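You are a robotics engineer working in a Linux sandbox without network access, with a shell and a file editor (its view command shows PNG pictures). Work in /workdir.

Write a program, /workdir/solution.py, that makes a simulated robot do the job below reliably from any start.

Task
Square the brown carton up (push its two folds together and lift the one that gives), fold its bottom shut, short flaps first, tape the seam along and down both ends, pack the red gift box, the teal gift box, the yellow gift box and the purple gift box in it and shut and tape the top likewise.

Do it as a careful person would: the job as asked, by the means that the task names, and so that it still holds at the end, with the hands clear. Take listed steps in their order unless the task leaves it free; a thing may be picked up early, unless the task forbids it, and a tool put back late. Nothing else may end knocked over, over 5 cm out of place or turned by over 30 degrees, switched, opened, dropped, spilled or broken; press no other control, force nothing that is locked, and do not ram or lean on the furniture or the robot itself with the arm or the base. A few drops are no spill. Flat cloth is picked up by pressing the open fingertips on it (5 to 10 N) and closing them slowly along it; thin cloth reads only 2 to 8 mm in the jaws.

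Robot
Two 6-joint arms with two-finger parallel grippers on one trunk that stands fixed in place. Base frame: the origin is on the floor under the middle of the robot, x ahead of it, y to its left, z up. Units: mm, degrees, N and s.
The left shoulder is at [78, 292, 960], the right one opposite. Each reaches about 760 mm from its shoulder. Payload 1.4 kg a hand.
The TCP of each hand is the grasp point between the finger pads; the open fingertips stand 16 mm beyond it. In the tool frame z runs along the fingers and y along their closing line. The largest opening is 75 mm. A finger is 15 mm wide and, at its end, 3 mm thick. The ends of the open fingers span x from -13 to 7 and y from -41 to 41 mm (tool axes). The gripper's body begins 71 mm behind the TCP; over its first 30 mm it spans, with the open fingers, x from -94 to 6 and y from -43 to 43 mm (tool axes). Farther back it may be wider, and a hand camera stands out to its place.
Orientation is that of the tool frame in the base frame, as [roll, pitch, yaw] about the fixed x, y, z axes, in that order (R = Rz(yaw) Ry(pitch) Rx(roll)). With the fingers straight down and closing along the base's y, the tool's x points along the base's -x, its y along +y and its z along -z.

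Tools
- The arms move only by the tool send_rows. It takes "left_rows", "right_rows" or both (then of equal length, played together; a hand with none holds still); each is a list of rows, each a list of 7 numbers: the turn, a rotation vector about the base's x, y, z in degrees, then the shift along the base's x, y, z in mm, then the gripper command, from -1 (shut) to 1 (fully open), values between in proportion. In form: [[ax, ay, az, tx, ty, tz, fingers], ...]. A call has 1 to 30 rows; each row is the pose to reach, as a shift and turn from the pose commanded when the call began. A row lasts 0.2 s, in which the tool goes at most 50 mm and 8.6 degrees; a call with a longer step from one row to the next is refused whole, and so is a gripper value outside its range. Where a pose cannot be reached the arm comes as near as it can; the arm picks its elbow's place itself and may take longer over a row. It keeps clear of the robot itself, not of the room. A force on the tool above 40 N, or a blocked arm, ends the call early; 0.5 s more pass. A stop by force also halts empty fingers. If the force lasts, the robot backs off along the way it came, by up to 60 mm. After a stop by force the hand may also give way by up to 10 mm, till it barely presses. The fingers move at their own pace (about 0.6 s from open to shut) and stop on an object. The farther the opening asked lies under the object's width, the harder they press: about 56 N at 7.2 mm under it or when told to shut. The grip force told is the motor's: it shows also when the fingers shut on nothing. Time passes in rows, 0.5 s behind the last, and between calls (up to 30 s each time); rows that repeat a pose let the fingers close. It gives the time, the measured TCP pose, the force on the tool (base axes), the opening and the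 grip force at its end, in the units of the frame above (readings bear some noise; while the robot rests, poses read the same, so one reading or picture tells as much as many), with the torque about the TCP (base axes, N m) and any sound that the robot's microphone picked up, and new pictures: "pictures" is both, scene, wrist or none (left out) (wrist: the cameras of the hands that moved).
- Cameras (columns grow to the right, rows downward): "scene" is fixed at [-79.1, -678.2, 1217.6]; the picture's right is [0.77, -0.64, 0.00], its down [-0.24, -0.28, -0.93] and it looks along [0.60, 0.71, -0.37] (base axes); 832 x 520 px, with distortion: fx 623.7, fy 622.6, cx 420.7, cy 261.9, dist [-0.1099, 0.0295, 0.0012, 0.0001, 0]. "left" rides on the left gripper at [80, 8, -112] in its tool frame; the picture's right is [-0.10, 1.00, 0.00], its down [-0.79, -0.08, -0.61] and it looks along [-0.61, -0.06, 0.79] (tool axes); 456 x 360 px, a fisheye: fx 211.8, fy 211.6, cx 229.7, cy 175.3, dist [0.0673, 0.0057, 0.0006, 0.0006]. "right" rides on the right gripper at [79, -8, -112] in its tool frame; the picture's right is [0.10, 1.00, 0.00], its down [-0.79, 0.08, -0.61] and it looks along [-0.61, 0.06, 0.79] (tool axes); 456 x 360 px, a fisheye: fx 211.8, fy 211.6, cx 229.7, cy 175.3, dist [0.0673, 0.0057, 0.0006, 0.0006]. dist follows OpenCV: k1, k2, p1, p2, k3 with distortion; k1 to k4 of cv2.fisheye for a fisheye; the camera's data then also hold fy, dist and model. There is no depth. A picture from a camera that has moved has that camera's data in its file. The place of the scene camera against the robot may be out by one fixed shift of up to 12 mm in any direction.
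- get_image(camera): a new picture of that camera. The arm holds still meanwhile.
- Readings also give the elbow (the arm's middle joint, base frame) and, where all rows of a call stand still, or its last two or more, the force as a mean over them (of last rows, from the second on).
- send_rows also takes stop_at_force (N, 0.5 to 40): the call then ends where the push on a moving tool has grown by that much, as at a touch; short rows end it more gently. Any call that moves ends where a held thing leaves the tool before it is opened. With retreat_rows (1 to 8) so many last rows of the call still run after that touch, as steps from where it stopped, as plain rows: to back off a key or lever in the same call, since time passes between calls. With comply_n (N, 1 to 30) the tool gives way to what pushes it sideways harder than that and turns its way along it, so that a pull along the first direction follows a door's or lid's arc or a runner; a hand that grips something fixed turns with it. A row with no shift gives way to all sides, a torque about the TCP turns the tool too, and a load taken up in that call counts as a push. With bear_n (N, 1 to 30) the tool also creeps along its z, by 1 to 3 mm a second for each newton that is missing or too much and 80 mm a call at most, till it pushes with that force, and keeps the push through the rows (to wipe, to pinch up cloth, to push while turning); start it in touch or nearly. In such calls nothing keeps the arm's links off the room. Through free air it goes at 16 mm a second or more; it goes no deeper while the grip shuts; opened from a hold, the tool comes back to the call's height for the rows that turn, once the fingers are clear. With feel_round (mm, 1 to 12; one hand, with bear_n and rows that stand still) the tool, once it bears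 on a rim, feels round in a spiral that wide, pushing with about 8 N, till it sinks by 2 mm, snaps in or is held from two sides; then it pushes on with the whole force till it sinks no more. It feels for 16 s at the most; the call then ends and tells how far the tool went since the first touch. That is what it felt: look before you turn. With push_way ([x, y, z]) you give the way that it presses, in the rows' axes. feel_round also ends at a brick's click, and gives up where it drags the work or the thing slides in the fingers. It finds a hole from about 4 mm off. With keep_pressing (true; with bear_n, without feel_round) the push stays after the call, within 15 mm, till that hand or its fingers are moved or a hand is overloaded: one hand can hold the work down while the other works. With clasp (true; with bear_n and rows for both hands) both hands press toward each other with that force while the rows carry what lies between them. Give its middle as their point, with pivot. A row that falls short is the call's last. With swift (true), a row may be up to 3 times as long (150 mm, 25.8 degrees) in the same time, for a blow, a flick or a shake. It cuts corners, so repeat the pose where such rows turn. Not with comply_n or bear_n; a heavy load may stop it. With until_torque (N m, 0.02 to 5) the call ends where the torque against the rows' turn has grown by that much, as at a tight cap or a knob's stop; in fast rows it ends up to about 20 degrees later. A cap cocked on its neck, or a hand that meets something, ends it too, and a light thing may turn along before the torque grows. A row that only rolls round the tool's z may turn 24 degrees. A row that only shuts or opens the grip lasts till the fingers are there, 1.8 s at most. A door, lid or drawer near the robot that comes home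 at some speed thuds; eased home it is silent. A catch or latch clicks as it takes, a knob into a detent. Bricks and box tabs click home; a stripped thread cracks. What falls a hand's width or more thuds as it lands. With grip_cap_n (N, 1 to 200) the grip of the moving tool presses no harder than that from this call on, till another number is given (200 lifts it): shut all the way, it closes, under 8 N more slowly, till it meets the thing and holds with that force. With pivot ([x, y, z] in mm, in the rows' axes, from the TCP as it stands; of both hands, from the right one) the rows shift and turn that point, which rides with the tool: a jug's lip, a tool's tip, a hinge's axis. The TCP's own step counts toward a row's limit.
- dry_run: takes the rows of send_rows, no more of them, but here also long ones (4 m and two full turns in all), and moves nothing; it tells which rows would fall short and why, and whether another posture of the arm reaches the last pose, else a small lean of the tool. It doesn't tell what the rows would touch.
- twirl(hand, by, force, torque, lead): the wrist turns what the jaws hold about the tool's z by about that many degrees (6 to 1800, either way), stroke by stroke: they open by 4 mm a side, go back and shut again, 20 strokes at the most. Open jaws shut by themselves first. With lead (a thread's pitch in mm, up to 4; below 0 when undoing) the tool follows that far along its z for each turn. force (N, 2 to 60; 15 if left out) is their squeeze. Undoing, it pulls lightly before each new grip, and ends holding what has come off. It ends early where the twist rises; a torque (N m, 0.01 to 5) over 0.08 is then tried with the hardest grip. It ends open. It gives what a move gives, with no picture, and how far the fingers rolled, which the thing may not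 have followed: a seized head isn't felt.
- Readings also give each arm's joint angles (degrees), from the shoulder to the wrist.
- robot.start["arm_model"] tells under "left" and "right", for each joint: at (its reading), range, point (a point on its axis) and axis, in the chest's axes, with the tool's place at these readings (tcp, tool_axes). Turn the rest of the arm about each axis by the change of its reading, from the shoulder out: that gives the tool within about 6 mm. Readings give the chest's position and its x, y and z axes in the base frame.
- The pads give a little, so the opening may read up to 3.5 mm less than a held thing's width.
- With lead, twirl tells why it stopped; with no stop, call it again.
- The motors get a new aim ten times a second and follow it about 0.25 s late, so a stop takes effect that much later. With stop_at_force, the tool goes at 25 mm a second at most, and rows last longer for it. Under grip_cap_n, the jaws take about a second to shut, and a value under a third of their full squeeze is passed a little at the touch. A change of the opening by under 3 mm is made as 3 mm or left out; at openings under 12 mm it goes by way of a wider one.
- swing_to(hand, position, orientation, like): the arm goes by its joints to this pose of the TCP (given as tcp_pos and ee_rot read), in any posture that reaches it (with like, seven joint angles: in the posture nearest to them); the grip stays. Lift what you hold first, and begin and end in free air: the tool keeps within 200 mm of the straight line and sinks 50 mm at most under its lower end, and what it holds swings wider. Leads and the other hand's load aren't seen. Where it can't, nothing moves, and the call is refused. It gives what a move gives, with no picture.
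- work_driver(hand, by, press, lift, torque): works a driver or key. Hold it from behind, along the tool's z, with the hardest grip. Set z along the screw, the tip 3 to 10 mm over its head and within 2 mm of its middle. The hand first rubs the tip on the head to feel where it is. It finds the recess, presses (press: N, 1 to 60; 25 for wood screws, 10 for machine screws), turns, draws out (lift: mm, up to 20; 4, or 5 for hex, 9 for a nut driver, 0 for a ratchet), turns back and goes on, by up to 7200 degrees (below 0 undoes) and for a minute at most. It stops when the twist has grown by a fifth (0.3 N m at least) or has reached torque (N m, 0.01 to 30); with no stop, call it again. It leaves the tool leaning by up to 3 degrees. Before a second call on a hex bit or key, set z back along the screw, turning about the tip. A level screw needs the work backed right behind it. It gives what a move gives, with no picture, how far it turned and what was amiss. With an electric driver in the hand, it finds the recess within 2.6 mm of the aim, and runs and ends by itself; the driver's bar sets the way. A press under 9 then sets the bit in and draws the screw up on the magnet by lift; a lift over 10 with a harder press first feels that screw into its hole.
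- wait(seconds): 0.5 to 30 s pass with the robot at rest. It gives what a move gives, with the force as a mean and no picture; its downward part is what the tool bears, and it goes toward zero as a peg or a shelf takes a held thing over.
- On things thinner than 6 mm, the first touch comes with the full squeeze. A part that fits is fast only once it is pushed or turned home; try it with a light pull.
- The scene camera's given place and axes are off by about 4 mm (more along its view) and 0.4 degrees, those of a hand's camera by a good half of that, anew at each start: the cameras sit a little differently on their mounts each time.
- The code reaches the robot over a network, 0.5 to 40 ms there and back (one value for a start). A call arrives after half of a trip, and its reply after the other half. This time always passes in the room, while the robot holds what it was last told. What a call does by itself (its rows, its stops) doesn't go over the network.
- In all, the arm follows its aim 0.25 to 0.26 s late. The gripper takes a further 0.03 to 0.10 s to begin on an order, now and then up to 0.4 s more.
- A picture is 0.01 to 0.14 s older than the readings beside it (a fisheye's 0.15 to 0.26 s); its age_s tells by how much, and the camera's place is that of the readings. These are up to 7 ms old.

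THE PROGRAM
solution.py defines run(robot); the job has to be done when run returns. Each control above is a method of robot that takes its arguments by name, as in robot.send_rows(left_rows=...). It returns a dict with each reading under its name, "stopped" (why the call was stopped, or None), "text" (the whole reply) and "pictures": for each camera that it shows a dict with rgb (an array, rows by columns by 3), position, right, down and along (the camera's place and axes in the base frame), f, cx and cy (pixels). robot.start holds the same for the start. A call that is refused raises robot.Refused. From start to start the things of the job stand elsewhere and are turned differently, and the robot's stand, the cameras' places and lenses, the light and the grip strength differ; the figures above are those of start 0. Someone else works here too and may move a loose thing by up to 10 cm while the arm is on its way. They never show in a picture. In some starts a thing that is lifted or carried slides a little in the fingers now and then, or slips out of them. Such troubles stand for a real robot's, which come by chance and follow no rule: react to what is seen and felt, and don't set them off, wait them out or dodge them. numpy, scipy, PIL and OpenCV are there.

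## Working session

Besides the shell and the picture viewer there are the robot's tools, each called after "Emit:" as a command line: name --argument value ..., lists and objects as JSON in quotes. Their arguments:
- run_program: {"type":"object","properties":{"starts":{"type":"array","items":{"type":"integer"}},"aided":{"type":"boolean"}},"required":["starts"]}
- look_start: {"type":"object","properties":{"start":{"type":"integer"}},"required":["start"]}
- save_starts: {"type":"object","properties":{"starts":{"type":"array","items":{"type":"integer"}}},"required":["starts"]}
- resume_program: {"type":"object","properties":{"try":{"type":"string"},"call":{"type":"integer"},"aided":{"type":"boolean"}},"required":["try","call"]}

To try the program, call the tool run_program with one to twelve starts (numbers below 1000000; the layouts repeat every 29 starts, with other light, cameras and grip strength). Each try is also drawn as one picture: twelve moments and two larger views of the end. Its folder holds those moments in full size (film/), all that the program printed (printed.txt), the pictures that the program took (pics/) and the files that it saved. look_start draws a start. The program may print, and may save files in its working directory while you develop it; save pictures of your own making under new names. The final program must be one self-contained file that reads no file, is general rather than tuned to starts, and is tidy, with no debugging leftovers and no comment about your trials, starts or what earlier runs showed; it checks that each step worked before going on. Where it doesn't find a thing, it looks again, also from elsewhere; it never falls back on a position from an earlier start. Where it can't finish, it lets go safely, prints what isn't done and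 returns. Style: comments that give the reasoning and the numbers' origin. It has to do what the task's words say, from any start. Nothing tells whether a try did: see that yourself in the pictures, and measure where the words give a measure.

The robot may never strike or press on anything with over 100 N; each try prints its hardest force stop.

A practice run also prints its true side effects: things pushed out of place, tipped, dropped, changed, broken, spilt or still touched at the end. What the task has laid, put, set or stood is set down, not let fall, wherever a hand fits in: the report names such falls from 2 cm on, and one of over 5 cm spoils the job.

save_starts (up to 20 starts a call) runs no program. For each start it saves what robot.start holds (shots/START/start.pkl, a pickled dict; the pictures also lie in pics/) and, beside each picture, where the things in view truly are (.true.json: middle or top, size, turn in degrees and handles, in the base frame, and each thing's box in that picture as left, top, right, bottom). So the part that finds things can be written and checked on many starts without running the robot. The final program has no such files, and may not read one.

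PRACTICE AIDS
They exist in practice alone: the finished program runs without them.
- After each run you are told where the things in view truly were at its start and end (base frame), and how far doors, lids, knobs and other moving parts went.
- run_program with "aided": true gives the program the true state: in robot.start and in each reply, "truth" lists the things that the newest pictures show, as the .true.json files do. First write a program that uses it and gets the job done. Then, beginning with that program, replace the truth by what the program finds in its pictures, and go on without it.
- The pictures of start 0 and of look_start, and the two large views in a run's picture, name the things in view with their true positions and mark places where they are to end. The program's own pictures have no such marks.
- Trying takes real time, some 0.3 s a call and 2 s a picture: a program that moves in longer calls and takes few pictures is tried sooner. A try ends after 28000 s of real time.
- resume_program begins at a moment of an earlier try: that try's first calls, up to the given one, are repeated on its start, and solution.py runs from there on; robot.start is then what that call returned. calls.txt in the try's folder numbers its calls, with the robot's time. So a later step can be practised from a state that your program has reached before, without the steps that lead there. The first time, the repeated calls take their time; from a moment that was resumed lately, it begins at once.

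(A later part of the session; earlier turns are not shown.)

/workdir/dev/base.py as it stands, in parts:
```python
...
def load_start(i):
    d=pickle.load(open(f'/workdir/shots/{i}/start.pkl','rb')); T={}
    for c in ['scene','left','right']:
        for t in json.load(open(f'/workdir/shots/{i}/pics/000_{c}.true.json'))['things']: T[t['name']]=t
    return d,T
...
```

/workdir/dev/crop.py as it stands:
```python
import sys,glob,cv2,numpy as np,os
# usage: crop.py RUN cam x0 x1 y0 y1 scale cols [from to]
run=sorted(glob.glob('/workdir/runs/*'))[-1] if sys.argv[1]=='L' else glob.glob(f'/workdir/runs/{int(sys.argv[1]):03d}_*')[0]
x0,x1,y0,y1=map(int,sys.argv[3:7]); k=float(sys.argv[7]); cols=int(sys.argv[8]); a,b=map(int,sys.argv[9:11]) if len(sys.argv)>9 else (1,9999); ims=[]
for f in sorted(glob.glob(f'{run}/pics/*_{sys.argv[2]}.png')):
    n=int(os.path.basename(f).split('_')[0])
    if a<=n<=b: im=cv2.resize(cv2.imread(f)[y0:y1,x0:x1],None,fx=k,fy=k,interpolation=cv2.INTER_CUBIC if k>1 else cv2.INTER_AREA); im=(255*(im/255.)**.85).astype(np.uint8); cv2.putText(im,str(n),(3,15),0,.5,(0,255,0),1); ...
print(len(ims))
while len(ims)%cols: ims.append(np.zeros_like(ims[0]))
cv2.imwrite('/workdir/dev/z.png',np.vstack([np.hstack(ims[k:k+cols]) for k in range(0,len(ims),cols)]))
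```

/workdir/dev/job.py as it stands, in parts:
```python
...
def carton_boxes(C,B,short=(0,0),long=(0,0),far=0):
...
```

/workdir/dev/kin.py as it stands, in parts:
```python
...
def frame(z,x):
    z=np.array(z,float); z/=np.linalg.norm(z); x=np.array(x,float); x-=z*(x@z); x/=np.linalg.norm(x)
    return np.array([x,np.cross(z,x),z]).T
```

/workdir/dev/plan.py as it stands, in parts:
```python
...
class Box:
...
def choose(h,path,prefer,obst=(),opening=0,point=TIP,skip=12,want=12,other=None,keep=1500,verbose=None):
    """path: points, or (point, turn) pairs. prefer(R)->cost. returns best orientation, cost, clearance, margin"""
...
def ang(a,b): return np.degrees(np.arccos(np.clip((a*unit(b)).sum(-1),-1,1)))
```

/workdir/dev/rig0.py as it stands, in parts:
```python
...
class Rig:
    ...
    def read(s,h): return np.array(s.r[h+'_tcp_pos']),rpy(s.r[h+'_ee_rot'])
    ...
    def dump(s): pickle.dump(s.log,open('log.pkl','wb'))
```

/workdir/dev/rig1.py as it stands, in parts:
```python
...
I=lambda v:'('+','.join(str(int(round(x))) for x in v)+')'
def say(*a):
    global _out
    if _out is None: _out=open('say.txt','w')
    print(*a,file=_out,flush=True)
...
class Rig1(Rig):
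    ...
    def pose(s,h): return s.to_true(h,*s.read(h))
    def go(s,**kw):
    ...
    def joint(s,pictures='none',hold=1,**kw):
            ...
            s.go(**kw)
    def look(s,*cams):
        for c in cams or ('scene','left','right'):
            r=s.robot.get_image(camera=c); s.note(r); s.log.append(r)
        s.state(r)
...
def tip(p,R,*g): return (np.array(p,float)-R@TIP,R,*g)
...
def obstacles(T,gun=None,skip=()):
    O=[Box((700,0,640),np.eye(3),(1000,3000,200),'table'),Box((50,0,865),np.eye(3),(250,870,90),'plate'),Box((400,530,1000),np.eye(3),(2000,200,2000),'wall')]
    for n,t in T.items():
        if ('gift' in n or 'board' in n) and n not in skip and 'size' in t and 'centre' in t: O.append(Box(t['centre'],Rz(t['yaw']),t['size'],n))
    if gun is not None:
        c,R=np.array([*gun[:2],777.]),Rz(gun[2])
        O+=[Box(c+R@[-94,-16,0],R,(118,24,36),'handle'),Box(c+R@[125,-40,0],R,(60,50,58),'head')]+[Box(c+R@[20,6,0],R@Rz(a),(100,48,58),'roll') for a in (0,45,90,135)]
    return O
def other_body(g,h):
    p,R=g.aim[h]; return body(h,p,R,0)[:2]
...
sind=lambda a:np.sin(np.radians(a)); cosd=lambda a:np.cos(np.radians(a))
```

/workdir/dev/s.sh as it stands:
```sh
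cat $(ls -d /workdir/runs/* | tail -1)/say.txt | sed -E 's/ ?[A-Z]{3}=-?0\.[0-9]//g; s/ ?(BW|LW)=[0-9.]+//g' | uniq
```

View /workdir/dev/z.png

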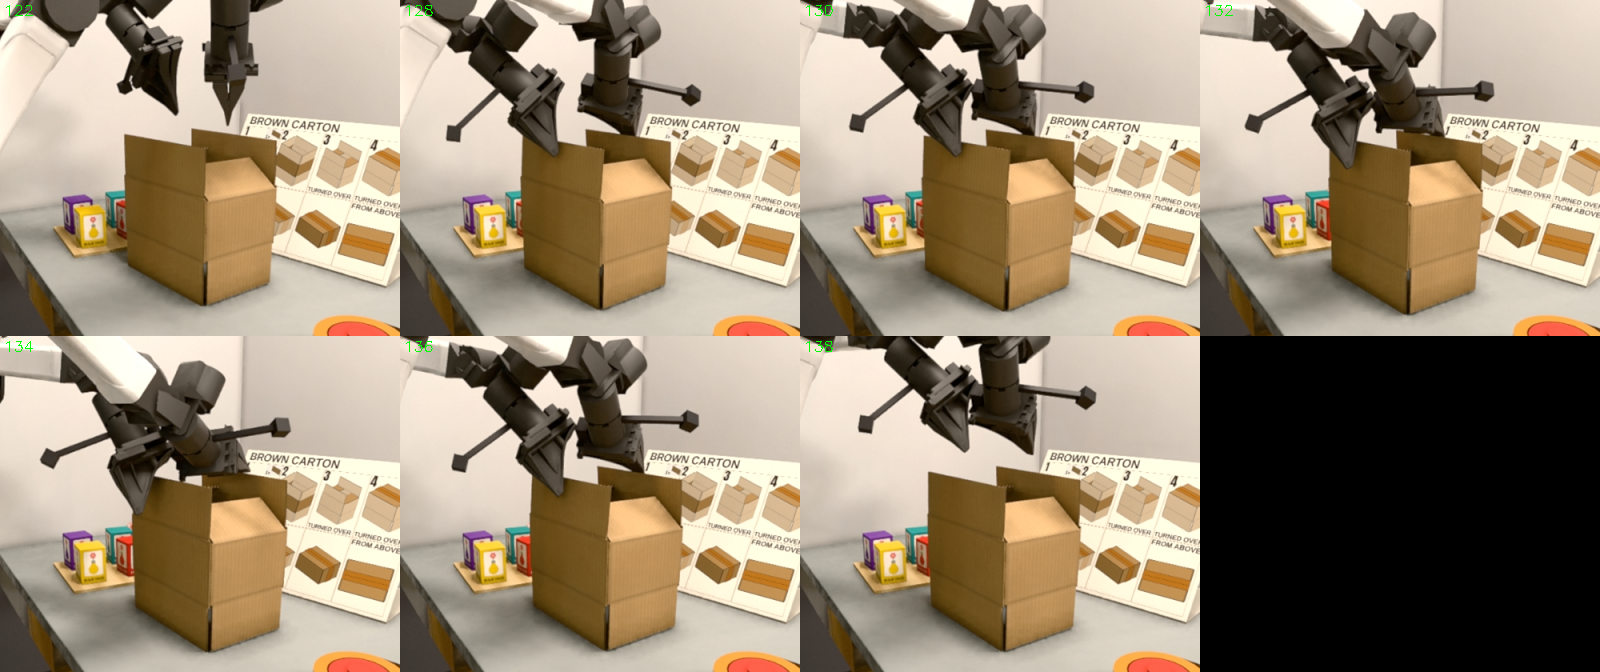

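```bash
cd /workdir
python3 - <<'E'
s=open('dev/rig1.py').read()
s=s.replace('''    def look(s,*cams):''','''    def track(s,gain=.8,**kw):
        "go, then learn the remaining error for the next move"
        r=s.go(**kw)
        for h in SIDE:
            if h in kw:
                w=kw[h][-1] if isinstance(kw[h],list) else kw[h]; e=ik(h,w[0]-s.cal[h][12:15],w[1])[0]-s.cal[h][:6]-ik(h,*s.read(h))[0]
                s.corr[h]=s.corr[h]+gain*e; say('      err',h[0],I(s.at(h)-w[0]-w[1]@s.point[h]),np.linalg.norm(rv(s.pose(h)[1]@w[1].T)).round(1))
        return r
    def look(s,*cams):''')
open('dev/rig1.py','w').write(s)
E
cat >> dev/job.py <<'E'
def iron(d,pitch=46): return frame(d*cosd(pitch)-Z*sind(pitch),Z)
def standing(g):
    t=g.T['brown carton inside']; return np.array([*t['top'][:2],t['top'][2]-45]),Rz(t['yaw'])[:,0]
def shut(g,C,U,O):
    N=np.cross(Z,U); B=np.array([U,Z,N]).T; K=carton_boxes(C,B); P=lambda u,n,z:C+U*u+N*n+Z*(46.7+z); g.loc=lambda p:np.array([U,N,Z])@(p-P(0,0,0))
    arc=lambda s,t,out=3,r=58,n=10:P(s*(111.75-r*sind(t)+out*cosd(t)),n,r*cosd(t)+out*sind(t))
    Rr,*e=choose('right',[arc(1,t) for t in (0,60,100)],lambda G:(ang(G[:,:,2],-Z-U*.9))**2/100,O+[Box(C-U*130+Z*200,B,(300,800,600)),K[1,'long',1],K[1,'long',-1],K['wall','short',1]],want=12); say((np.array([U,N,Z])@Rr).T[[0,2]].round(2).tolist(),np.round(e))
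    at=lambda t,out=3,dz=0:dict(left=tip(arc(-1,t,out)+Z*dz,iron(U,52),-1),right=tip(arc(1,t,out)+Z*dz,Rr,-1))
    seq=lambda L:{h:[w[h] for w in L] for h in L[0]}
    g.joint(**at(0,30,70)); g.easy=False; g.track(**at(0,25),step=20); g.track(**at(0,10),step=10)
    for a,b in ((0,25),(25,50),(50,75),(75,90)): g.track(**seq([at(t) for t in np.linspace(a,b,3)[1:]]),step=10)
    g.look('scene')
    g.track(left=tip(P(-20,-10,4),iron(U,54)),right=tip(arc(1,100,r=52,n=25),Rr),step=12); g.look('scene')
    g.track(left=tip(P(30,-20,2),iron(U,52)),right=tip(arc(1,102,r=48,n=30),Rr),step=12); g.look('scene')
    g.track(left=tip(P(58,-22,-5),iron(U,46)),step=10); g.look('scene')
    g.corr['right']=np.zeros(6); g.go(right=tip(arc(1,90,r=30,n=30)+Z*110+U*30,Rr),step=20); g.track(left=tip(P(58,-22,-5),iron(U,46))); g.look('scene')
    larc=lambda s,t,u,out=3,r=60:P(u,s*(76.75-r*sind(t)+out*cosd(t)),4+r*cosd(t)+out*sind(t))
    Rb,*e=choose('right',[larc(1,t,50,o) for t,o in ((0,20),(0,3),(50,3))],lambda G:(ang(G[:,:,2],-Z-U*.6-N*.6))**2/100,O+[K[1,'long',1]],want=6,skip=4,other=other_body(g,'left')); say((np.array([U,N,Z])@Rb).T[[0,2]].round(2).tolist(),np.round(e))
    g.easy=True; g.joint(right=tip(larc(1,0,50,22)+Z*55,Rb)); g.track(right=tip(larc(1,0,50,18),Rb),step=15); g.easy=False
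    for t in (15,30,45): g.track(right=tip(larc(1,t,50),Rb),step=8); g.look('scene')
    g.corr['left']=np.zeros(6); g.track(left=tip(P(-40,-22,110),iron(U,50)),right=tip(larc(1,60,50),Rb),step=15); g.look('scene')
    for t in (78,92): g.track(right=tip(larc(1,t,50),Rb),step=8)
    g.look('scene')
E
cat > solution.py <<'E'
import sys; sys.path.insert(0,'/workdir/dev')
from job import *
def run(robot):
    g=Rig1(robot,20); g.n0=77
    O=obstacles(load_start(20)[1],(460,-529,-10)); g.look('scene')
    C,U=standing(g) if g.r['clock'] else (np.array([506,-149.5,866]),Rz(-81.5)[:,0]); say(C,U)
    shut(g,C,U,O)
    g.dump()
E
OMP_NUM_THREADS=1 python3 dev/fake.py | grep -v '^ *$' | grep -v err
```

```text
[ 506.  -149.5  866. ] [ 0.15 -0.99  0.  ]
[[0.7, -0.07, -0.71], [-0.67, 0.29, -0.69]] [ 3. 12. 12.]
eased left 11.0
eased right 8.0
79 0.0 l(-142,10,128) F(0,1,0) o0 r(142,10,128) F(-1,1,0) o0  Traceback (most recent call last):
  File "/workdir/dev/fake.py", line 20, in <module>
    sp=importlib.util.spec_from_file_location('sol','/workdir/solution.py'); m=importlib.util.module_from_spec(sp); sp.loader.exec_module(m); os.chdir('/tmp'); m.run(F())
                                                                                                                                                                ~~~~~^^^^^
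  File "/workdir/solution.py", line 7, in run
    shut(g,C,U,O)
    ~~~~^^^^^^^^^
  File "/workdir/dev/job.py", line 90, in shut
    g.joint(**at(0,30,70)); g.easy=False; g.track(**at(0,25),step=20); g.track(**at(0,10),step=10)
                                          ~~~~~~~^^^^^^^^^^^^^^^^^^^^
  File "/workdir/dev/rig1.py", line 71, in track
    r=s.go(**kw)
  File "/workdir/dev/rig1.py", line 51, in go
    kw[h]=[(*s.to_read(h,w[0],w[1],*w[3:]),*w[2:3]) for w in v]
             ~~~~~~~~~^^^^^^^^^^^^^^^^^^^^
  File "/workdir/dev/rig1.py", line 44, in to_read
    if m<1: raise Exception(f'unreachable {h} {np.array(p)} {q} {m}')
            ^^^^^^^^^^^^^^^^^^^^^^^^^^^^^^^^^^^^^^^^^^^^^^^^^^^^^^^^^
Exception: unreachable left [494.22  -3.03 983.31] [ 22.16  37.68  68.99  54.08  58.75 126.72] -8.72189616307314
```

```bash
cd /workdir; python3 - <<'E'
s=open('dev/job.py').read()
s=s[:s.index('def shut(')]+'''def shut(g,C,U,O):
    N=np.cross(Z,U); B=np.array([U,Z,N]).T; K=carton_boxes(C,B); P=lambda u,n,z:C+U*u+N*n+Z*(46.7+z); g.loc=lambda p:np.array([U,N,Z])@(p-P(0,0,0))
    show=lambda R,e:say((np.array([U,N,Z])@R).T[[0,2]].round(2).tolist(),np.round(e))
    arc=lambda s,t,out=3,r=58,n=-10:P(s*(111.75-r*sind(t)+out*cosd(t)),n,r*cosd(t)+out*sind(t))
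    Rl,*e=choose('left',[arc(-1,t) for t in (0,60,100)]+[arc(-1,0,25)],lambda G:(ang(G[:,:,2],-Z+U*.9))**2/100,O+[Box(C+U*130+Z*200,B,(300,800,600)),K[1,'long',1],K[1,'long',-1],K['wall','short',-1]],want=12); show(Rl,e)
    at=lambda t,out=3,dz=0:dict(right=tip(arc(1,t,out)+Z*dz,iron(-U,52),-1),left=tip(arc(-1,t,out)+Z*dz,Rl,-1))
    seq=lambda L:{h:[w[h] for w in L] for h in L[0]}
    g.joint(**at(0,30,70)); g.easy=False; g.track(**at(0,25),step=20); g.track(**at(0,10),step=10)
    for a,b in ((0,25),(25,50),(50,75),(75,90)): g.track(**seq([at(t) for t in np.linspace(a,b,3)[1:]]),step=10)
    g.look('scene')
    g.track(right=tip(P(20,10,4),iron(-U,54)),left=tip(arc(-1,100,r=52,n=-25),Rl),step=12); g.look('scene')
    g.track(right=tip(P(-30,20,2),iron(-U,52)),left=tip(arc(-1,102,r=48,n=-30),Rl),step=12); g.look('scene')
    g.track(right=tip(P(-58,22,-5),iron(-U,46)),step=10); g.look('scene')
    g.corr['left']=np.zeros(6); g.easy=True; g.go(left=tip(arc(-1,90,r=30,n=-30)+Z*110-U*30,Rl),step=20); g.easy=False; g.track(right=tip(P(-58,22,-5),iron(-U,46))); g.look('scene')
    larc=lambda s,t,u,out=3,r=60:P(u,s*(76.75-r*sind(t)+out*cosd(t)),4+r*cosd(t)+out*sind(t))
    Rb,*e=choose('left',[larc(-1,t,-40,o) for t,o in ((0,20),(0,3),(50,3),(92,3))],lambda G:(ang(G[:,:,2],-Z+U*.6+N*.6))**2/100,O+[K[1,'long',-1]],want=6,skip=4); show(Rb,e)
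    g.easy=True; g.joint(left=tip(larc(-1,0,-40,22)+Z*55,Rb)); g.track(left=tip(larc(-1,0,-40,18),Rb),step=15); g.easy=False
    for t in (15,30,45): g.track(left=tip(larc(-1,t,-40),Rb),step=8); g.look('scene')
    g.corr['right']=np.zeros(6); g.track(right=tip(P(40,22,110),iron(-U,50)),left=tip(larc(-1,60,-40),Rb),step=15); g.look('scene')
    for t in (78,92): g.track(left=tip(larc(-1,t,-40),Rb),step=8)
    g.look('scene')
'''
open('dev/job.py','w').write(s)
E
OMP_NUM_THREADS=1 python3 dev/fake.py 2>&1| grep -v '^ *$' | grep -v err | tail -30
```

```text
[ 506.  -149.5  866. ] [ 0.15 -0.99  0.  ]
[[-0.73, 0.11, -0.68], [0.68, 0.03, -0.73]] [ 0. 13. 15.]
eased right 21.0
79 0.0 l(-142,-10,128) F(0,1,0) o0 r(142,-10,128) F(-1,1,0) o0  
Traceback (most recent call last):
  File "/workdir/dev/fake.py", line 20, in <module>
    sp=importlib.util.spec_from_file_location('sol','/workdir/solution.py'); m=importlib.util.module_from_spec(sp); sp.loader.exec_module(m); os.chdir('/tmp'); m.run(F())
                                                                                                                                                                ~~~~~^^^^^
  File "/workdir/solution.py", line 7, in run
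    shut(g,C,U,O)
    ~~~~^^^^^^^^^
  File "/workdir/dev/job.py", line 91, in shut
    g.joint(**at(0,30,70)); g.easy=False; g.track(**at(0,25),step=20); g.track(**at(0,10),step=10)
                                          ~~~~~~~^^^^^^^^^^^^^^^^^^^^
  File "/workdir/dev/rig1.py", line 71, in track
    r=s.go(**kw)
  File "/workdir/dev/rig1.py", line 51, in go
    kw[h]=[(*s.to_read(h,w[0],w[1],*w[3:]),*w[2:3]) for w in v]
             ~~~~~~~~~^^^^^^^^^^^^^^^^^^^^
  File "/workdir/dev/rig1.py", line 44, in to_read
    if m<1: raise Exception(f'unreachable {h} {np.array(p)} {q} {m}')
            ^^^^^^^^^^^^^^^^^^^^^^^^^^^^^^^^^^^^^^^^^^^^^^^^^^^^^^^^^
Exception: unreachable right [ 517.78 -295.97  983.31] [-16.49  69.09  12.55 114.62  54.43  64.83] -28.964239899020228
```

```bash
cd /workdir; cat > dev/t1.py <<'E'
from job import *
for h,s in (('right',1),('left',-1)):
  for cx,cy in ((506,-150),(450,-150),(450,-50),(506,-50),(506,-220),(560,-150)):
    for H in (913,837):
      row=[]
      for yaw in (-120,-105,-90,-75,-60):
        U=Rz(yaw)[:,0]; C=np.array([cx,cy,H]); Q=[ik(h,*tip(C+s*U*u+Z*z,iron(-s*U,p))[:2]) for u,z,p in ((135,58,52),(54,3,52),(-58,-5,46))]
        row.append(f'{yaw}: '+' '.join(f'{m:.0f}' for q,m in Q))
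      print(h,cx,cy,H,' | '.join(row))
U=Rz(-82)[:,0]; C=np.array([506,-150,913])
for h,s in (('right',1),('left',-1)):
  for u,z,p in ((135,58,52),(54,3,52),(-58,-5,46)): print(h,ik(h,*tip(C+s*U*u+Z*z,iron(-s*U,p))[:2]))
E
cd dev; OMP_NUM_THREADS=1 python3 t1.py
```

```text
right 506 -150 913 -120: 12 -4 -20 | -105: 16 17 -2 | -90: -11 16 19 | -75: -29 -19 11 | -60: -61 -28 -22
right 506 -150 837 -120: 12 -4 -20 | -105: 32 17 -2 | -90: 7 30 19 | -75: -21 2 24 | -60: -51 -22 -3
right 450 -150 913 -120: 16 -3 -22 | -105: 19 18 -3 | -90: 1 24 18 | -75: -31 4 23 | -60: -35 -27 4
right 450 -150 837 -120: 16 -3 -22 | -105: 35 18 -3 | -90: 16 37 18 | -75: -9 18 36 | -60: -27 -6 16
right 450 -50 913 -120: -10 -24 -36 | -105: 14 -2 -19 | -90: 15 19 -0 | -75: -11 15 21 | -60: -29 -20 11
right 450 -50 837 -120: -10 -24 -36 | -105: 14 -2 -19 | -90: 31 19 -0 | -75: 6 29 21 | -60: -22 3 24
right 506 -50 913 -120: -9 -21 -33 | -105: 13 -0 -16 | -90: 7 20 3 | -75: -23 -3 14 | -60: -54 -27 -13
right 506 -50 837 -120: -9 -21 -33 | -105: 13 -0 -16 | -90: 23 20 3 | -75: -15 11 21 | -60: -45 -20 -4
right 506 -220 913 -120: 25 9 -10 | -105: 5 27 11 | -90: -28 5 24 | -75: -40 -24 1 | -60: -69 -34 -27
right 506 -220 837 -120: 26 9 -10 | -105: 20 29 11 | -90: -9 19 32 | -75: -30 -16 14 | -60: -60 -27 -10
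right 560 -150 913 -120: 9 -4 -19 | -105: 11 16 -1 | -90: -21 -0 13 | -75: -53 -27 -10 | -60: -86 -55 -28
right 560 -150 837 -120: 9 -4 -19 | -105: 26 16 -1 | -90: -13 11 19 | -75: -43 -20 -3 | -60: -77 -48 -23
left 506 -150 913 -120: -64 -48 -42 | -105: -23 -16 -20 | -90: 2 -7 -19 | -75: -19 -27 -35 | -60: -41 -45 -49
left 506 -150 837 -120: -54 -42 -36 | -105: -12 -8 -15 | -90: 2 -7 -19 | -75: -19 -27 -35 | -60: -41 -45 -49
left 450 -150 913 -120: -39 -23 -18 | -105: 1 9 -5 | -90: -1 -11 -23 | -75: -23 -31 -39 | -60: -46 -49 -52
left 450 -150 837 -120: -28 -16 -12 | -105: 15 9 -5 | -90: -1 -11 -23 | -75: -23 -31 -39 | -60: -46 -49 -52
left 450 -50 913 -120: -29 -12 5 | -105: -1 22 6 | -90: 15 2 -14 | -75: -7 -19 -31 | -60: -31 -39 -46
left 450 -50 837 -120: -19 -2 11 | -105: 17 22 6 | -90: 15 2 -14 | -75: -7 -19 -31 | -60: -31 -39 -46
left 506 -50 913 -120: -56 -34 -21 | -105: -17 -3 1 | -90: 17 5 -10 | -75: -5 -15 -27 | -60: -28 -35 -42
left 506 -50 837 -120: -46 -27 -15 | -105: -7 6 7 | -90: 17 5 -10 | -75: -5 -15 -27 | -60: -28 -35 -42
left 506 -220 913 -120: -74 -63 -60 | -105: -32 -30 -40 | -90: -6 -14 -25 | -75: -27 -33 -40 | -60: -48 -50 -53
left 506 -220 837 -120: -65 -56 -55 | -105: -21 -23 -35 | -90: -6 -14 -25 | -75: -27 -33 -40 | -60: -48 -50 -53
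left 560 -150 913 -120: -89 -73 -65 | -105: -48 -40 -44 | -90: -6 -9 -25 | -75: -16 -24 -32 | -60: -37 -42 -47
left 560 -150 837 -120: -80 -67 -60 | -105: -37 -33 -38 | -90: 5 -4 -20 | -75: -16 -24 -32 | -60: -37 -42 -47
right (array([-14.89,  68.51,  13.76, 114.63,  55.45,  61.82]), np.float64(-26.63303218282904))
right (array([-5.88, 55.62, 49.  , 85.99, 53.29, 72.6 ]), np.float64(2.0108731207498067))
right (array([ 6.31, 48.6 , 67.07, 65.96, 46.02, 87.66]), np.float64(22.036128163420074))
left (array([ 22.8 ,  32.73,  76.88,  48.58,  58.07, 127.11]), np.float64(-9.109552067655883))
left (array([ 31.  ,  45.14,  69.39,  39.29,  61.42, 135.78]), np.float64(-17.78400837621561))
left (array([ 39.08,  66.14,  37.08,  41.51,  61.77, 146.22]), np.float64(-28.221417653490988))
```

```bash
cd /workdir; python3 - <<'E'
s=open('dev/job.py').read()
s=s.replace("iron(-U,52),-1),left","iron(Rz(-24+t/8)@-U,52),-1),left").replace("P(20,10,4),iron(-U,54)","P(20,10,4),iron(Rz(-8)@-U,54)").replace("P(40,22,110),iron(-U,50)","P(20,22,100),iron(Rz(-15)@-U,48)")
open('dev/job.py','w').write(s)
E
OMP_NUM_THREADS=1 python3 dev/fake.py 2>&1| grep -v '^ *$' | grep -v err | tail -30
```

```text
[ 506.  -149.5  866. ] [ 0.15 -0.99  0.  ]
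[[-0.73, 0.11, -0.68], [0.68, 0.03, -0.73]] [ 0. 13. 15.]
eased right 6.0
79 0.0 l(-142,-10,128) F(0,1,0) o0 r(142,-10,128) F(-1,1,0) o0  
80 0.0 l(-137,-10,58) F(0,1,0) o0 r(137,-10,58) F(-1,1,0) o0  
81 0.0 l(-122,-10,58) F(0,1,0) o0 r(122,-10,58) F(-1,1,0) o0  
82 0.0 l(-90,-10,54) F(0,1,0) o0 r(90,-10,54) F(-1,1,0) o0  
83 0.0 l(-69,-10,40) F(0,1,0) o0 r(69,-10,40) F(-1,1,0) o0  
84 0.0 l(-57,-10,18) F(0,1,0) o0 r(57,-10,18) F(-1,1,0) o0  
85 0.0 l(-54,-10,3) F(0,1,0) o0 r(54,-10,3) F(-1,1,0) o0  
87 0.0 l(-60,-25,-6) F(0,1,0) o0 r(20,10,4) F(-1,1,0) o0  
89 0.0 l(-64,-30,-7) F(0,1,0) o0 r(-30,20,2) F(-1,1,0) o0  
91 0.0 r(-58,22,-5) F(-1,1,0) o0  
93 0.0 l(-112,-30,113) F(0,1,0) o0  
94 0.0 r(-58,22,-5) F(-1,1,0) o0  
[[0.15, -0.86, -0.5], [0.39, 0.51, -0.76]] [ 5. -1. 22.]
96 0.0 l(-40,-99,119) F(0,1,0) o0  
97 0.0 l(-40,-95,64) F(0,1,0) o0  
98 0.0 l(-40,-64,63) F(0,1,0) o0  
100 0.0 l(-40,-49,57) F(0,1,0) o0  
102 0.0 l(-40,-36,49) F(0,1,0) o0  
104 0.0 l(-40,-26,37) F(0,1,0) o0 r(20,22,100) F(-1,1,0) o0  
106 0.0 l(-40,-19,19) F(0,1,0) o0  
107 0.0 l(-40,-17,5) F(0,1,0) o0  
```

Emit:
resume_program --try "runs/034_start20" --call 77 --aided true

```text
start 20: the program ran to its end; ended at 238 s after 31 calls; force stops 0; side effects: carton front bottom is still touched; picture: runs/036_start20/film.png
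truly, at the start (base frame, mm): red gift box middle [485.0, 70.0, 786.0], turned 89.0 degrees; brown carton inside top [358.0, -156.0, 818.0], turned -84.0 degrees; teal gift box middle [492.0, 170.0, 786.0], turned 82.0 degrees; yellow gift box middle [385.0, 77.0, 786.0], turned 84.0 degrees; purple gift box middle [393.0, 177.0, 786.0], turned 91.0 degrees; brown carton left bottom flap middle [314.0, -126.0, 748.0], turned to 0.0 degrees (shut 90.0, open 0.0); brown carton front bottom flap middle [314.0, -161.0, 742.0], turned to 0.0 degrees (shut 90.0, open 0.0); brown carton left wall middle [399.0, -117.0, 748.0], turned to 2.0 degrees (shut 90.0, open 0.0); brown carton back bottom flap middle [331.0, -310.0, 751.0], turned to 0.0 degrees (shut 90.0, open 0.0); brown carton back wall middle [419.0, -301.0, 751.0], turned to 178.0 degrees (shut 90.0, open 0.0); brown carton right bottom flap middle [338.0, -345.0, 744.0], turned to -0.0 degrees (shut 90.0, open 0.0); brown carton left top flap middle [483.0, -107.0, 748.0], turned to 0.0 degrees (shut 90.0, open 0.0); brown carton front top flap middle [491.0, -142.0, 742.0], turned to 0.0 degrees (shut 90.0, open 0.0); brown carton right wall middle [423.0, -336.0, 744.0], turned to 2.0 degrees (shut 90.0, open 0.0); gift board middle [439.0, 123.0, 744.0], turned 86.0 degrees; brown carton back top flap middle [507.0, -291.0, 751.0], turned to 0.0 degrees (shut 90.0, open 0.0)
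truly, at the end (base frame, mm): brown carton middle [501.0, -92.0, 866.0], turned -85.0 degrees; red gift box middle [480.0, 100.0, 786.0], turned 100.0 degrees; brown carton inside top [577.0, -85.0, 911.0], turned -85.0 degrees; teal gift box middle [480.0, 191.0, 786.0], turned 87.0 degrees; yellow gift box middle [382.0, 89.0, 786.0], turned 90.0 degrees; purple gift box middle [380.0, 189.0, 786.0], turned 96.0 degrees; brown carton front bottom flap middle [503.0, -92.0, 955.0], turned to 3.6 degrees (shut 90.0, open 0.0); brown carton right bottom flap middle [585.0, -167.0, 936.0], turned to 52.8 degrees (shut 90.0, open 0.0); brown carton left bottom flap middle [570.0, -4.0, 937.0], turned to 50.9 degrees (shut 90.0, open 0.0); brown carton right wall middle [587.0, -197.0, 866.0], turned to 89.5 degrees (shut 90.0, open 0.0); brown carton front top flap middle [500.0, -92.0, 778.0], turned to -1.0 degrees (shut 90.0, open 0.0); brown carton back bottom flap middle [654.0, -80.0, 955.0], turned to 0.9 degrees (shut 90.0, open 0.0); brown carton left wall middle [568.0, 26.0, 866.0], turned to 89.5 degrees (shut 90.0, open 0.0); brown carton back wall middle [654.0, -80.0, 866.0], turned to 90.5 degrees (shut 90.0, open 0.0); brown carton right top flap middle [587.0, -197.0, 782.0], turned to -0.0 degrees (shut 90.0, open 0.0); brown carton left top flap middle [568.0, 25.0, 782.0], turned to 1.4 degrees (shut 90.0, open 0.0)
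truly, parts that move: brown carton left bottom flap turns from 90 (shut) to 0 (open) degrees: 0 at the start, 0 to 96.5 on the way, 50.9 at the end; brown carton front bottom flap turns from 90 (shut) to 0 (open) degrees: 0 at the start, -1 to 7.3 on the way, 3.6 at the end; brown carton left wall turns from 90 (shut) to 0 (open) degrees: 2 at the start, 2 to 92.4 on the way, 89.5 at the end; brown carton back bottom flap turns from 90 (shut) to 0 (open) degrees: 0 at the start, 0 to 2 on the way, 0.9 at the end; brown carton back wall turns from 90 (shut) to 0 (open) degrees: 178 at the start, 87.6 to 178 on the way, 90.5 at the end; brown carton right bottom flap turns from 90 (shut) to 0 (open) degrees: -0 at the start, -1 to 96.6 on the way, 52.8 at the end; brown carton left top flap turns from 90 (shut) to 0 (open) degrees: 0 at the start, 0 to 5.1 on the way, 1.4 at the end; brown carton front top flap turns from 90 (shut) to 0 (open) degrees: 0 at the start, -2.5 to 2.1 on the way, -1 at the end
```

```bash
cd /workdir; sh dev/s.sh; python3 dev/crop.py L scene 200 700 0 420 0.8 4
```

```text
state restored
    BBF=1.3 RBF=-1.0 RW=88.3 [ 429 -158  866]y-82.0t90 [ 792 -147  873]y-74.0t0
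[ 505. -147.  866.] [ 0.14 -0.99  0.  ]
[[-0.64, -0.37, -0.67], [0.71, 0.03, -0.7]] [ 0. 20. 13.]
eased right 5.0
eased left 1.0
79 205.3 l(-142,-8,136) F(6,-2,2) o0 r(139,-8,131) F(-2,1,-1) o0  
80 207.0 l(-138,-9,60) F(6,-3,3) o0 r(136,-10,65) F(0,0,-1) o0  
      err l (1,1,2) 0.5
      err r (0,1,7) 1.4
81 208.1 l(-121,-9,64) F(-1,0,0) o0 r(123,-10,55) F(-1,0,-1) o0  
      err l (1,0,6) 0.4
      err r (0,-1,-3) 0.4
82 209.8 l(-104,-5,54) F(3,-6,0) o0 r(104,-6,54) F(1,5,-1) o0  
      err l (3,15,0) 2.3
      err r (6,-13,0) 2.4
83 211.5 l(-74,-8,42) F(-3,-3,-2) o0 r(76,-6,43) F(0,4,-1) o0  
      err l (2,5,2) 1.1
      err r (5,-6,3) 2.1
84 213.2 l(-53,-8,29) F(-6,-1,-4) o0 r(52,-9,27) F(0,2,-3) o0  
      err l (3,-4,11) 1.8
      err r (1,5,9) 1.6
85 214.6 l(-46,-9,11) F(0,-2,-2) o0 r(46,-12,9) F(4,1,-3) o0  
      err l (2,-8,8) 2.2
      err r (-3,7,6) 2.2
    BBF=1.3 FTF=2.1 LBF=85.5 RBF=90.4 RW=88.3 [ 426 -157  866]y-82.0t90
87 216.1 l(-46,-28,-7) F(-4,3,-2) o0 r(13,1,4) F(3,2,-2) o0  
      err l (-1,-14,-1) 3.2
      err r (-10,6,0) 2.6
    BBF=1.3 LBF=96.5 RBF=94.1 RW=87.4 [ 428 -138  866]y-80.0t90
89 217.8 l(-61,-30,-9) F(-3,2,-2) o0 r(-25,16,-1) F(4,2,-3) o0  
      err l (1,-3,-2) 0.6
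      err r (-3,-5,-3) 1.3
    BBF=1.3 LBF=92.2 LTF=5.1 RBF=96.6 RW=87.4 [ 433 -118  866]y-73.0t90
91 219.3 r(-51,27,8) F(-2,5,-9) o0  
      err r (6,-6,13) 2.0
    BBF=1.3 FBF=-1.0 LBF=80.5 RBF=89.9 RW=87.4 [437 -96 866]y-72.0t90
93 221.7 l(-109,-29,120) F(5,-2,3) o0  
94 222.6 r(-53,27,9) F(-2,6,-12) o0  
      err r (6,-4,14) 2.1
    BBF=1.3 FBF=-1.0 LBF=51.1 RBF=89.8 RW=87.4 [437 -94 866]y-72.0t90
[[0.16, -0.85, -0.5], [0.39, 0.52, -0.76]] [ 5. -1. 23.]
96 226.6 l(-38,-96,121) F(-1,1,0) o0  
97 228.1 l(-38,-95,68) F(-1,2,0) o0  
      err l (0,-2,4) 0.0
98 229.6 l(-40,-65,67) F(2,-1,0) o0  
      err l (-1,0,4) 0.7
    BBF=1.3 FBF=-1.0 LBF=51.1 RBF=89.6 RW=87.4 [437 -93 866]y-72.0t90
100 230.9 l(-39,-56,66) F(4,-3,0) o0  
      err l (-7,-2,9) 1.2
    BBF=1.3 BTF=2.6 FBF=2.0 FTF=-2.4 LBF=51.1 RBF=88.4 RW=88.2 [441 -92 866]y-73.0t90
102 232.4 l(-39,-42,64) F(6,-4,-4) o0  
      err l (-6,-2,16) 1.5
    BTF=2.3 FBF=7.3 FTF=-2.5 LBF=51.4 RBF=88.3 RW=92.4 [449 -90 866]y-77.0t90
104 235.4 l(-39,-17,27) F(3,-2,0) o0 r(15,22,101) F(0,0,0) o0  
      err l (9,0,-10) 0.9
      err r (0,5,1) 0.2
    BTF=1.5 FBF=1.9 FTF=-1.0 LBF=50.9 LTF=1.4 RBF=52.9 RW=90.8 [492 -89 866]y-88.0t90
106 236.5 l(-40,-15,21) F(0,0,-1) o0  
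      err l (3,0,1) 0.8
107 237.6 l(-37,-14,13) F(0,1,-5) o0  
      err l (4,-3,8) 1.6
    BTF=3.5 FBF=3.6 FTF=-1.0 LBF=50.9 LTF=1.4 RBF=52.8 RW=89.5 [501 -92 866]y-85.0t90
11
```

View /workdir/dev/z.png

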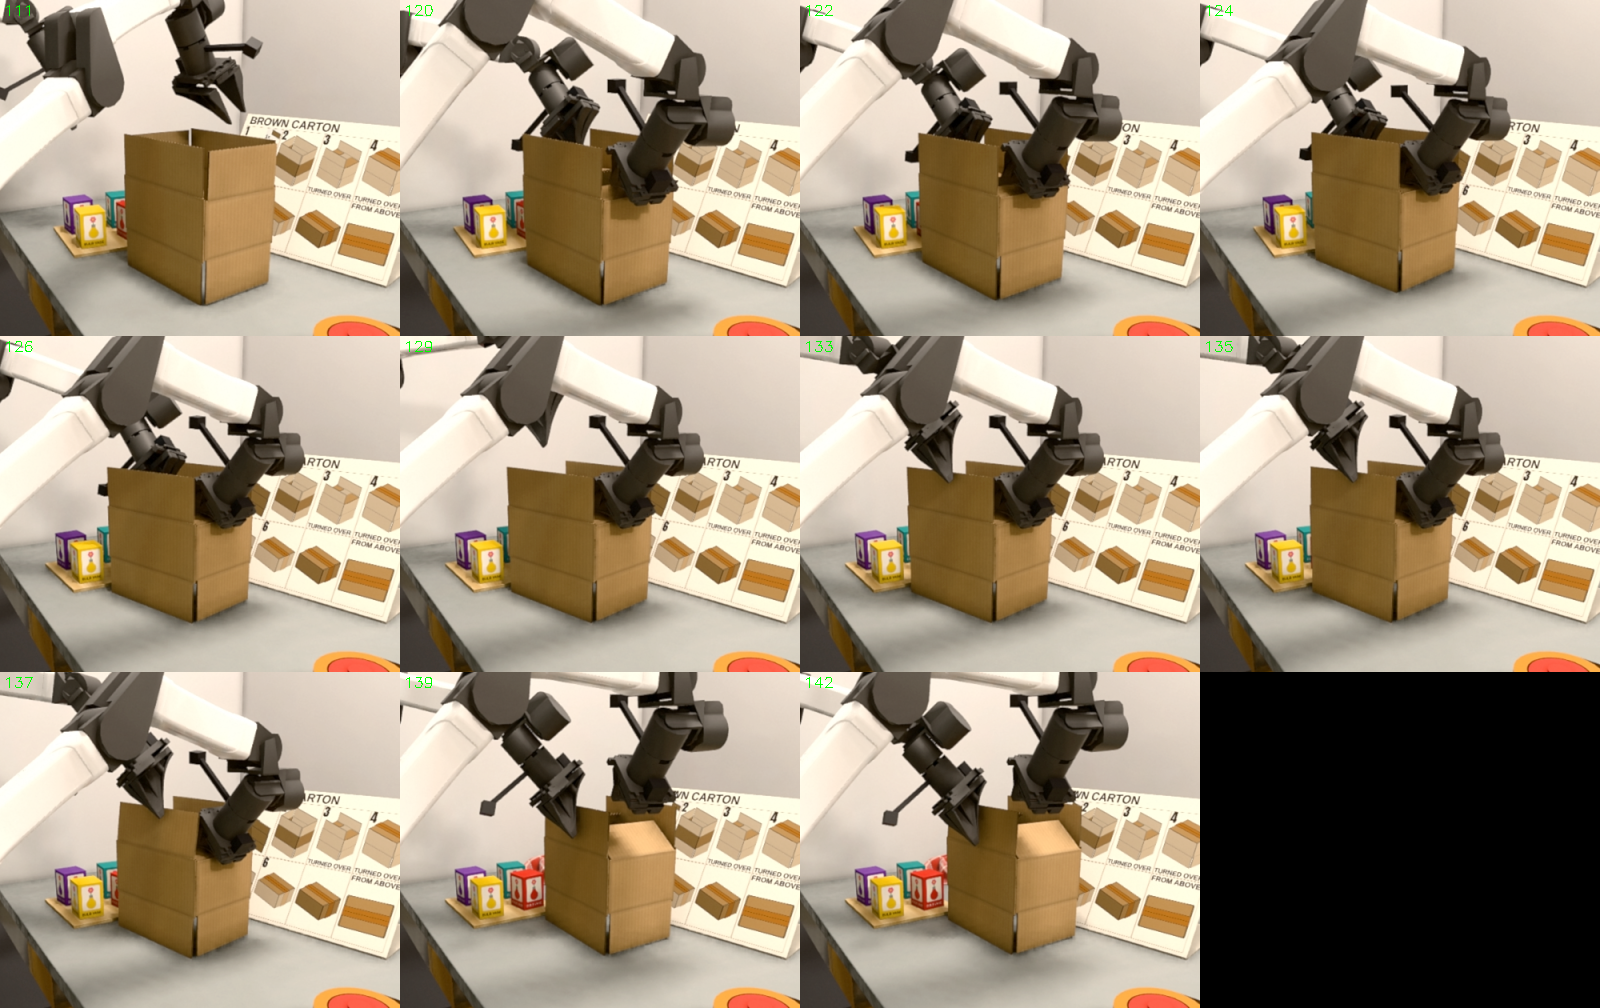

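```bash
cd /workdir; python3 - <<'E'
s=open('dev/job.py').read()
s=s[:s.index('def shut(')]+'''def shut(g,C,U,O):
    N=np.cross(Z,U); B=np.array([U,Z,N]).T; K=carton_boxes(C,B); P=lambda u,n,z:C+U*u+N*n+Z*(46.7+z); g.loc=lambda p:np.array([U,N,Z])@(p-P(0,0,0))
    show=lambda R,e:say((np.array([U,N,Z])@R).T[[0,2]].round(2).tolist(),np.round(e))
    arc=lambda s,t,out=4,r=54,n=5:P(s*(111.75-r*sind(t)+out*cosd(t)),n,r*cosd(t)+out*sind(t))
    push=lambda s,t:-(s*U*cosd(t)+Z*sind(t))*4.2*min(t/52,1)
    Rl,*e=choose('left',[arc(-1,t) for t in (0,60,100)]+[arc(-1,0,25)],lambda G:(ang(G[:,:,2],-Z+U*.9))**2/100,O+[Box(C+U*130+Z*200,B,(300,800,600)),K[1,'long',1],K[1,'long',-1],K['wall','short',-1]],want=12); show(Rl,e)
    at=lambda t,out=4,dz=0:dict(right=tip(arc(1,t,out)+Z*dz,iron(Rz(-24+t/8)@-U,56),-1,push(1,t)),left=tip(arc(-1,t,out)+Z*dz,Rl,-1,push(-1,t)))
    seq=lambda L:{h:[w[h] for w in L] for h in L[0]}
    g.joint(**at(0,30,70)); g.easy=False; g.track(**at(0,25),step=20)
    for a,b in ((0,45),(45,80),(80,100)): g.track(.4,**seq([at(t) for t in np.linspace(a,b,4)]),step=10)
    g.look('scene')
    g.go(right=[tip(arc(1,70)+Z*5,iron(Rz(-15)@-U,54)),tip(P(45,15,68),iron(Rz(-15)@-U,50))],step=15); g.track(right=tip(P(-35,20,62),iron(Rz(-5)@-U,50)),step=20); g.look('scene')
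    down=lambda t:tip(P(111.75-76.4*sind(t)-90,20,76.4*cosd(t)-3),iron(-U,50),-1,-Z*(4+3*(t>85)))
    g.track(.5,right=[down(t) for t in (50,60,70,80)],step=10); g.track(.5,right=down(93),step=10); g.look('scene')
    g.corr['left']=np.zeros(6); g.easy=True; g.go(left=tip(arc(-1,90)+Z*110-U*40,Rl),step=20); g.easy=False; g.track(.5,right=down(93)); g.look('scene')
    larc=lambda s,t,u,out=4,r=62:P(u,s*(76.75-r*sind(t)+out*cosd(t)),4+r*cosd(t)+out*sind(t)); lpush=lambda s,t:-(s*N*cosd(t)+Z*sind(t))*5*min(t/52,1)
    Rb,*e=choose('left',[larc(-1,t,-30,o) for t,o in ((0,20),(0,3),(50,3),(92,3))],lambda G:(ang(G[:,:,2],-Z+U*.6+N*.6))**2/100,O+[K[1,'long',-1]],want=6,skip=4); show(Rb,e)
    front=lambda t:tip(larc(-1,t,-30),Rb,-1,lpush(-1,t))
    g.easy=True; g.joint(left=tip(larc(-1,0,-30,22)+Z*55,Rb)); g.track(left=tip(larc(-1,0,-30,18),Rb),step=15); g.easy=False
    for t in (15,30,45): g.track(.4,left=front(t),right=down(93),step=8); g.look('scene')
    g.track(.4,right=tip(P(-10,30,100),iron(Rz(-15)@-U,48)),left=front(58),step=15); g.look('scene')
    for t in (78,92): g.track(.4,left=front(t),step=8)
    g.look('scene')
'''
open('dev/job.py','w').write(s)
E
OMP_NUM_THREADS=1 python3 dev/fake.py 2>&1| grep -v '^ *$' | grep -v err | tail -4
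```

```text
100 0.0 l(-41,-30,35) F(0,1,0) o0 r(-54,20,-9) F(-1,1,0) o0  
102 0.0 l(-40,-29,20) F(0,1,0) o0 r(-20,28,138) F(-1,1,0) o0  
104 0.0 l(-37,-32,-1) F(0,1,0) o0  
105 0.0 l(-33,-33,-11) F(0,1,0) o0  
```

Emit:
resume_program --try "runs/034_start20" --call 77 --aided true

```text
start 20: the program ran to its end; ended at 243 s after 29 calls; force stops 0; side effects: carton front bottom is still touched; picture: runs/037_start20/film.png
truly, at the start (base frame, mm): red gift box middle [485.0, 70.0, 786.0], turned 89.0 degrees; brown carton inside top [358.0, -156.0, 818.0], turned -84.0 degrees; teal gift box middle [492.0, 170.0, 786.0], turned 82.0 degrees; yellow gift box middle [385.0, 77.0, 786.0], turned 84.0 degrees; purple gift box middle [393.0, 177.0, 786.0], turned 91.0 degrees; brown carton left bottom flap middle [314.0, -126.0, 748.0], turned to 0.0 degrees (shut 90.0, open 0.0); brown carton front bottom flap middle [314.0, -161.0, 742.0], turned to 0.0 degrees (shut 90.0, open 0.0); brown carton left wall middle [399.0, -117.0, 748.0], turned to 2.0 degrees (shut 90.0, open 0.0); brown carton back bottom flap middle [331.0, -310.0, 751.0], turned to 0.0 degrees (shut 90.0, open 0.0); brown carton back wall middle [419.0, -301.0, 751.0], turned to 178.0 degrees (shut 90.0, open 0.0); brown carton right bottom flap middle [338.0, -345.0, 744.0], turned to -0.0 degrees (shut 90.0, open 0.0); brown carton left top flap middle [483.0, -107.0, 748.0], turned to 0.0 degrees (shut 90.0, open 0.0); brown carton front top flap middle [491.0, -142.0, 742.0], turned to 0.0 degrees (shut 90.0, open 0.0); brown carton right wall middle [423.0, -336.0, 744.0], turned to 2.0 degrees (shut 90.0, open 0.0); gift board middle [439.0, 123.0,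 744.0], turned 86.0 degrees; brown carton back top flap middle [507.0, -291.0, 751.0], turned to 0.0 degrees (shut 90.0, open 0.0)
truly, at the end (base frame, mm): brown carton middle [494.0, -124.0, 866.0], turned -102.0 degrees; red gift box middle [484.0, 79.0, 786.0], turned 95.0 degrees; brown carton inside top [569.0, -140.0, 911.0], turned -102.0 degrees; teal gift box middle [492.0, 170.0, 786.0], turned 82.0 degrees; yellow gift box middle [385.0, 77.0, 786.0], turned 84.0 degrees; purple gift box middle [393.0, 177.0, 786.0], turned 91.0 degrees; brown carton front bottom flap middle [496.0, -124.0, 955.0], turned to 3.4 degrees (shut 90.0, open 0.0); brown carton left bottom flap middle [585.0, -64.0, 932.0], turned to 60.8 degrees (shut 90.0, open 0.0); brown carton right bottom flap middle [553.0, -216.0, 929.0], turned to 65.9 degrees (shut 90.0, open 0.0); brown carton back bottom flap middle [642.0, -158.0, 955.0], turned to 2.7 degrees (shut 90.0, open 0.0); brown carton front top flap middle [494.0, -124.0, 778.0], turned to 0.3 degrees (shut 90.0, open 0.0); brown carton left wall middle [593.0, -32.0, 866.0], turned to 89.0 degrees (shut 90.0, open 0.0); brown carton right wall middle [545.0, -250.0, 866.0], turned to 89.0 degrees (shut 90.0, open 0.0); brown carton back wall middle [644.0, -158.0, 866.0], turned to 91.0 degrees (shut 90.0, open 0.0); brown carton left top flap middle [593.0, -32.0, 782.0], turned to 0.0 degrees (shut 90.0, open 0.0); brown carton right top flap middle [545.0, -250.0, 782.0], turned to -0.0 degrees (shut 90.0, open 0.0)
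truly, parts that move: brown carton left bottom flap turns from 90 (shut) to 0 (open) degrees: 0 at the start, 0 to 102.4 on the way, 60.8 at the end; brown carton front bottom flap turns from 90 (shut) to 0 (open) degrees: 0 at the start, 0 to 11.4 on the way, 3.4 at the end; brown carton left wall turns from 90 (shut) to 0 (open) degrees: 2 at the start, 2 to 90.9 on the way, 89 at the end; brown carton back bottom flap turns from 90 (shut) to 0 (open) degrees: 0 at the start, 0 to 5.3 on the way, 2.7 at the end; brown carton back wall turns from 90 (shut) to 0 (open) degrees: 178 at the start, 89.1 to 178 on the way, 91 at the end; brown carton right bottom flap turns from 90 (shut) to 0 (open) degrees: -0 at the start, -1 to 111.3 on the way, 65.9 at the end; brown carton left top flap turns from 90 (shut) to 0 (open) degrees: 0 at the start, 0 to 0 on the way, 0 at the end; brown carton front top flap turns from 90 (shut) to 0 (open) degrees: 0 at the start, -0.4 to 0.7 on the way, 0.3 at the end
```

```bash
cd /workdir; sh dev/s.sh; python3 dev/crop.py L scene 200 700 0 420 0.64 5
```

```text
state restored
    BBF=1.3 RBF=-1.0 RW=88.3 [ 429 -158  866]y-82.0t90 [ 792 -147  873]y-74.0t0
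[ 505. -147.  866.] [ 0.14 -0.99  0.  ]
[[-0.64, 0.5, -0.59], [0.68, 0.0, -0.74]] [ 0. 12. 16.]
eased right 6.0
79 205.7 l(-142,7,131) F(3,-1,0) o0 r(139,7,126) F(-1,1,-1) o0  
80 207.2 l(-136,7,59) F(-3,1,-1) o0 r(136,5,61) F(0,0,-1) o0  
      err l (2,0,5) 0.5
      err r (0,1,7) 1.3
81 209.7 l(-89,5,41) F(2,-5,-2) o0 r(89,9,38) F(2,4,-3) o0  
      err l (-1,13,0) 2.2
      err r (6,-12,-3) 2.7
82 211.8 l(-68,4,12) F(0,-4,-5) o0 r(69,9,13) F(2,4,-5) o0  
      err l (-2,9,-1) 2.1
      err r (5,-10,0) 2.5
83 213.3 l(-56,7,-4) F(-2,1,-4) o0 r(52,3,-6) F(6,-2,-4) o0  
      err l (2,-1,2) 0.7
      err r (-3,6,-1) 0.7
    BBF=1.3 LBF=99.8 RBF=104.9 RW=88.7 [ 428 -156  866]y-82.0t90
85 215.5 r(39,13,69) F(2,-1,0) o0  
86 217.2 r(-41,18,64) F(3,1,0) o0  
      err r (-3,5,2) 1.5
    BBF=1.2 LBF=100.1 RBF=66.3 RW=87.7 [ 428 -153  866]y-81.0t90
88 220.2 r(-44,19,-1) F(-3,2,-5) o0  
      err r (0,-10,-11) 2.8
89 221.5 r(-45,25,-7) F(-4,0,-7) o0  
      err r (6,-9,0) 3.0
    BBF=3.2 BTF=4.3 LBF=102.4 RBF=109.6 RW=87.4 [ 433 -152  866]y-81.0t90
eased left 2.0
91 223.8 l(-97,5,118) F(0,0,0) o0  
92 224.7 r(-45,24,-7) F(-1,4,-7) o0  
      err r (5,-9,0) 3.1
    BBF=3.4 BTF=3.7 LBF=102.4 RBF=109.9 RW=87.4 [ 433 -152  866]y-81.0t90
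[[0.23, -0.85, -0.47], [0.4, 0.52, -0.75]] [ 5. -1. 23.]
94 230.8 l(-28,-96,123) F(0,0,0) o0  
95 232.3 l(-27,-95,70) F(-1,3,-1) o0  
      err l (0,-3,4) 0.3
96 234.0 l(-30,-69,67) F(4,-2,1) o0 r(-46,24,-7) F(0,2,-7) o0  
      err l (-4,0,2) 0.2
      err r (6,-8,0) 2.9
    BBF=3.5 BTF=4.2 FBF=5.4 LBF=102.4 RBF=110.0 RW=87.4 [ 434 -151  866]y-82.0t90
98 235.6 l(-33,-55,56) F(6,-1,0) o0 r(-54,29,-3) F(-1,2,-6) o0  
      err l (-6,2,-4) 1.4
      err r (9,0,4) 2.8
    BBF=4.2 BTF=7.0 FBF=8.7 LBF=99.7 RBF=110.5 RW=87.4 [ 442 -140  866]y-85.0t90
100 237.1 l(-35,-48,39) F(7,-1,-1) o0 r(-55,31,-2) F(-4,0,-7) o0  
      err l (-13,3,-12) 3.3
      err r (11,2,5) 3.6
    BBF=5.3 BTF=9.4 FBF=11.4 LBF=99.0 RBF=111.3 RW=87.7 [ 449 -136  866]y-86.0t90
102 239.8 l(-45,-14,24) F(7,-6,2) o0 r(-31,20,96) F(-3,0,-2) o0  
      err l (11,16,-17) 3.3
      err r (-13,20,-4) 7.0
    BBF=2.7 FBF=1.6 LBF=60.9 RBF=66.0 RW=90.9 [ 488 -118  866]y-105.0t90
104 241.4 l(-41,-17,7) F(-1,1,-3) o0  
      err l (-2,11,-14) 2.8
105 242.5 l(-34,-20,-2) F(-2,2,-3) o0  
      err l (-6,3,-8) 2.1
    BBF=2.7 BTF=2.4 FBF=3.4 LBF=60.8 RBF=65.9 RW=89.0 [ 494 -124  866]y-102.0t90
10
```

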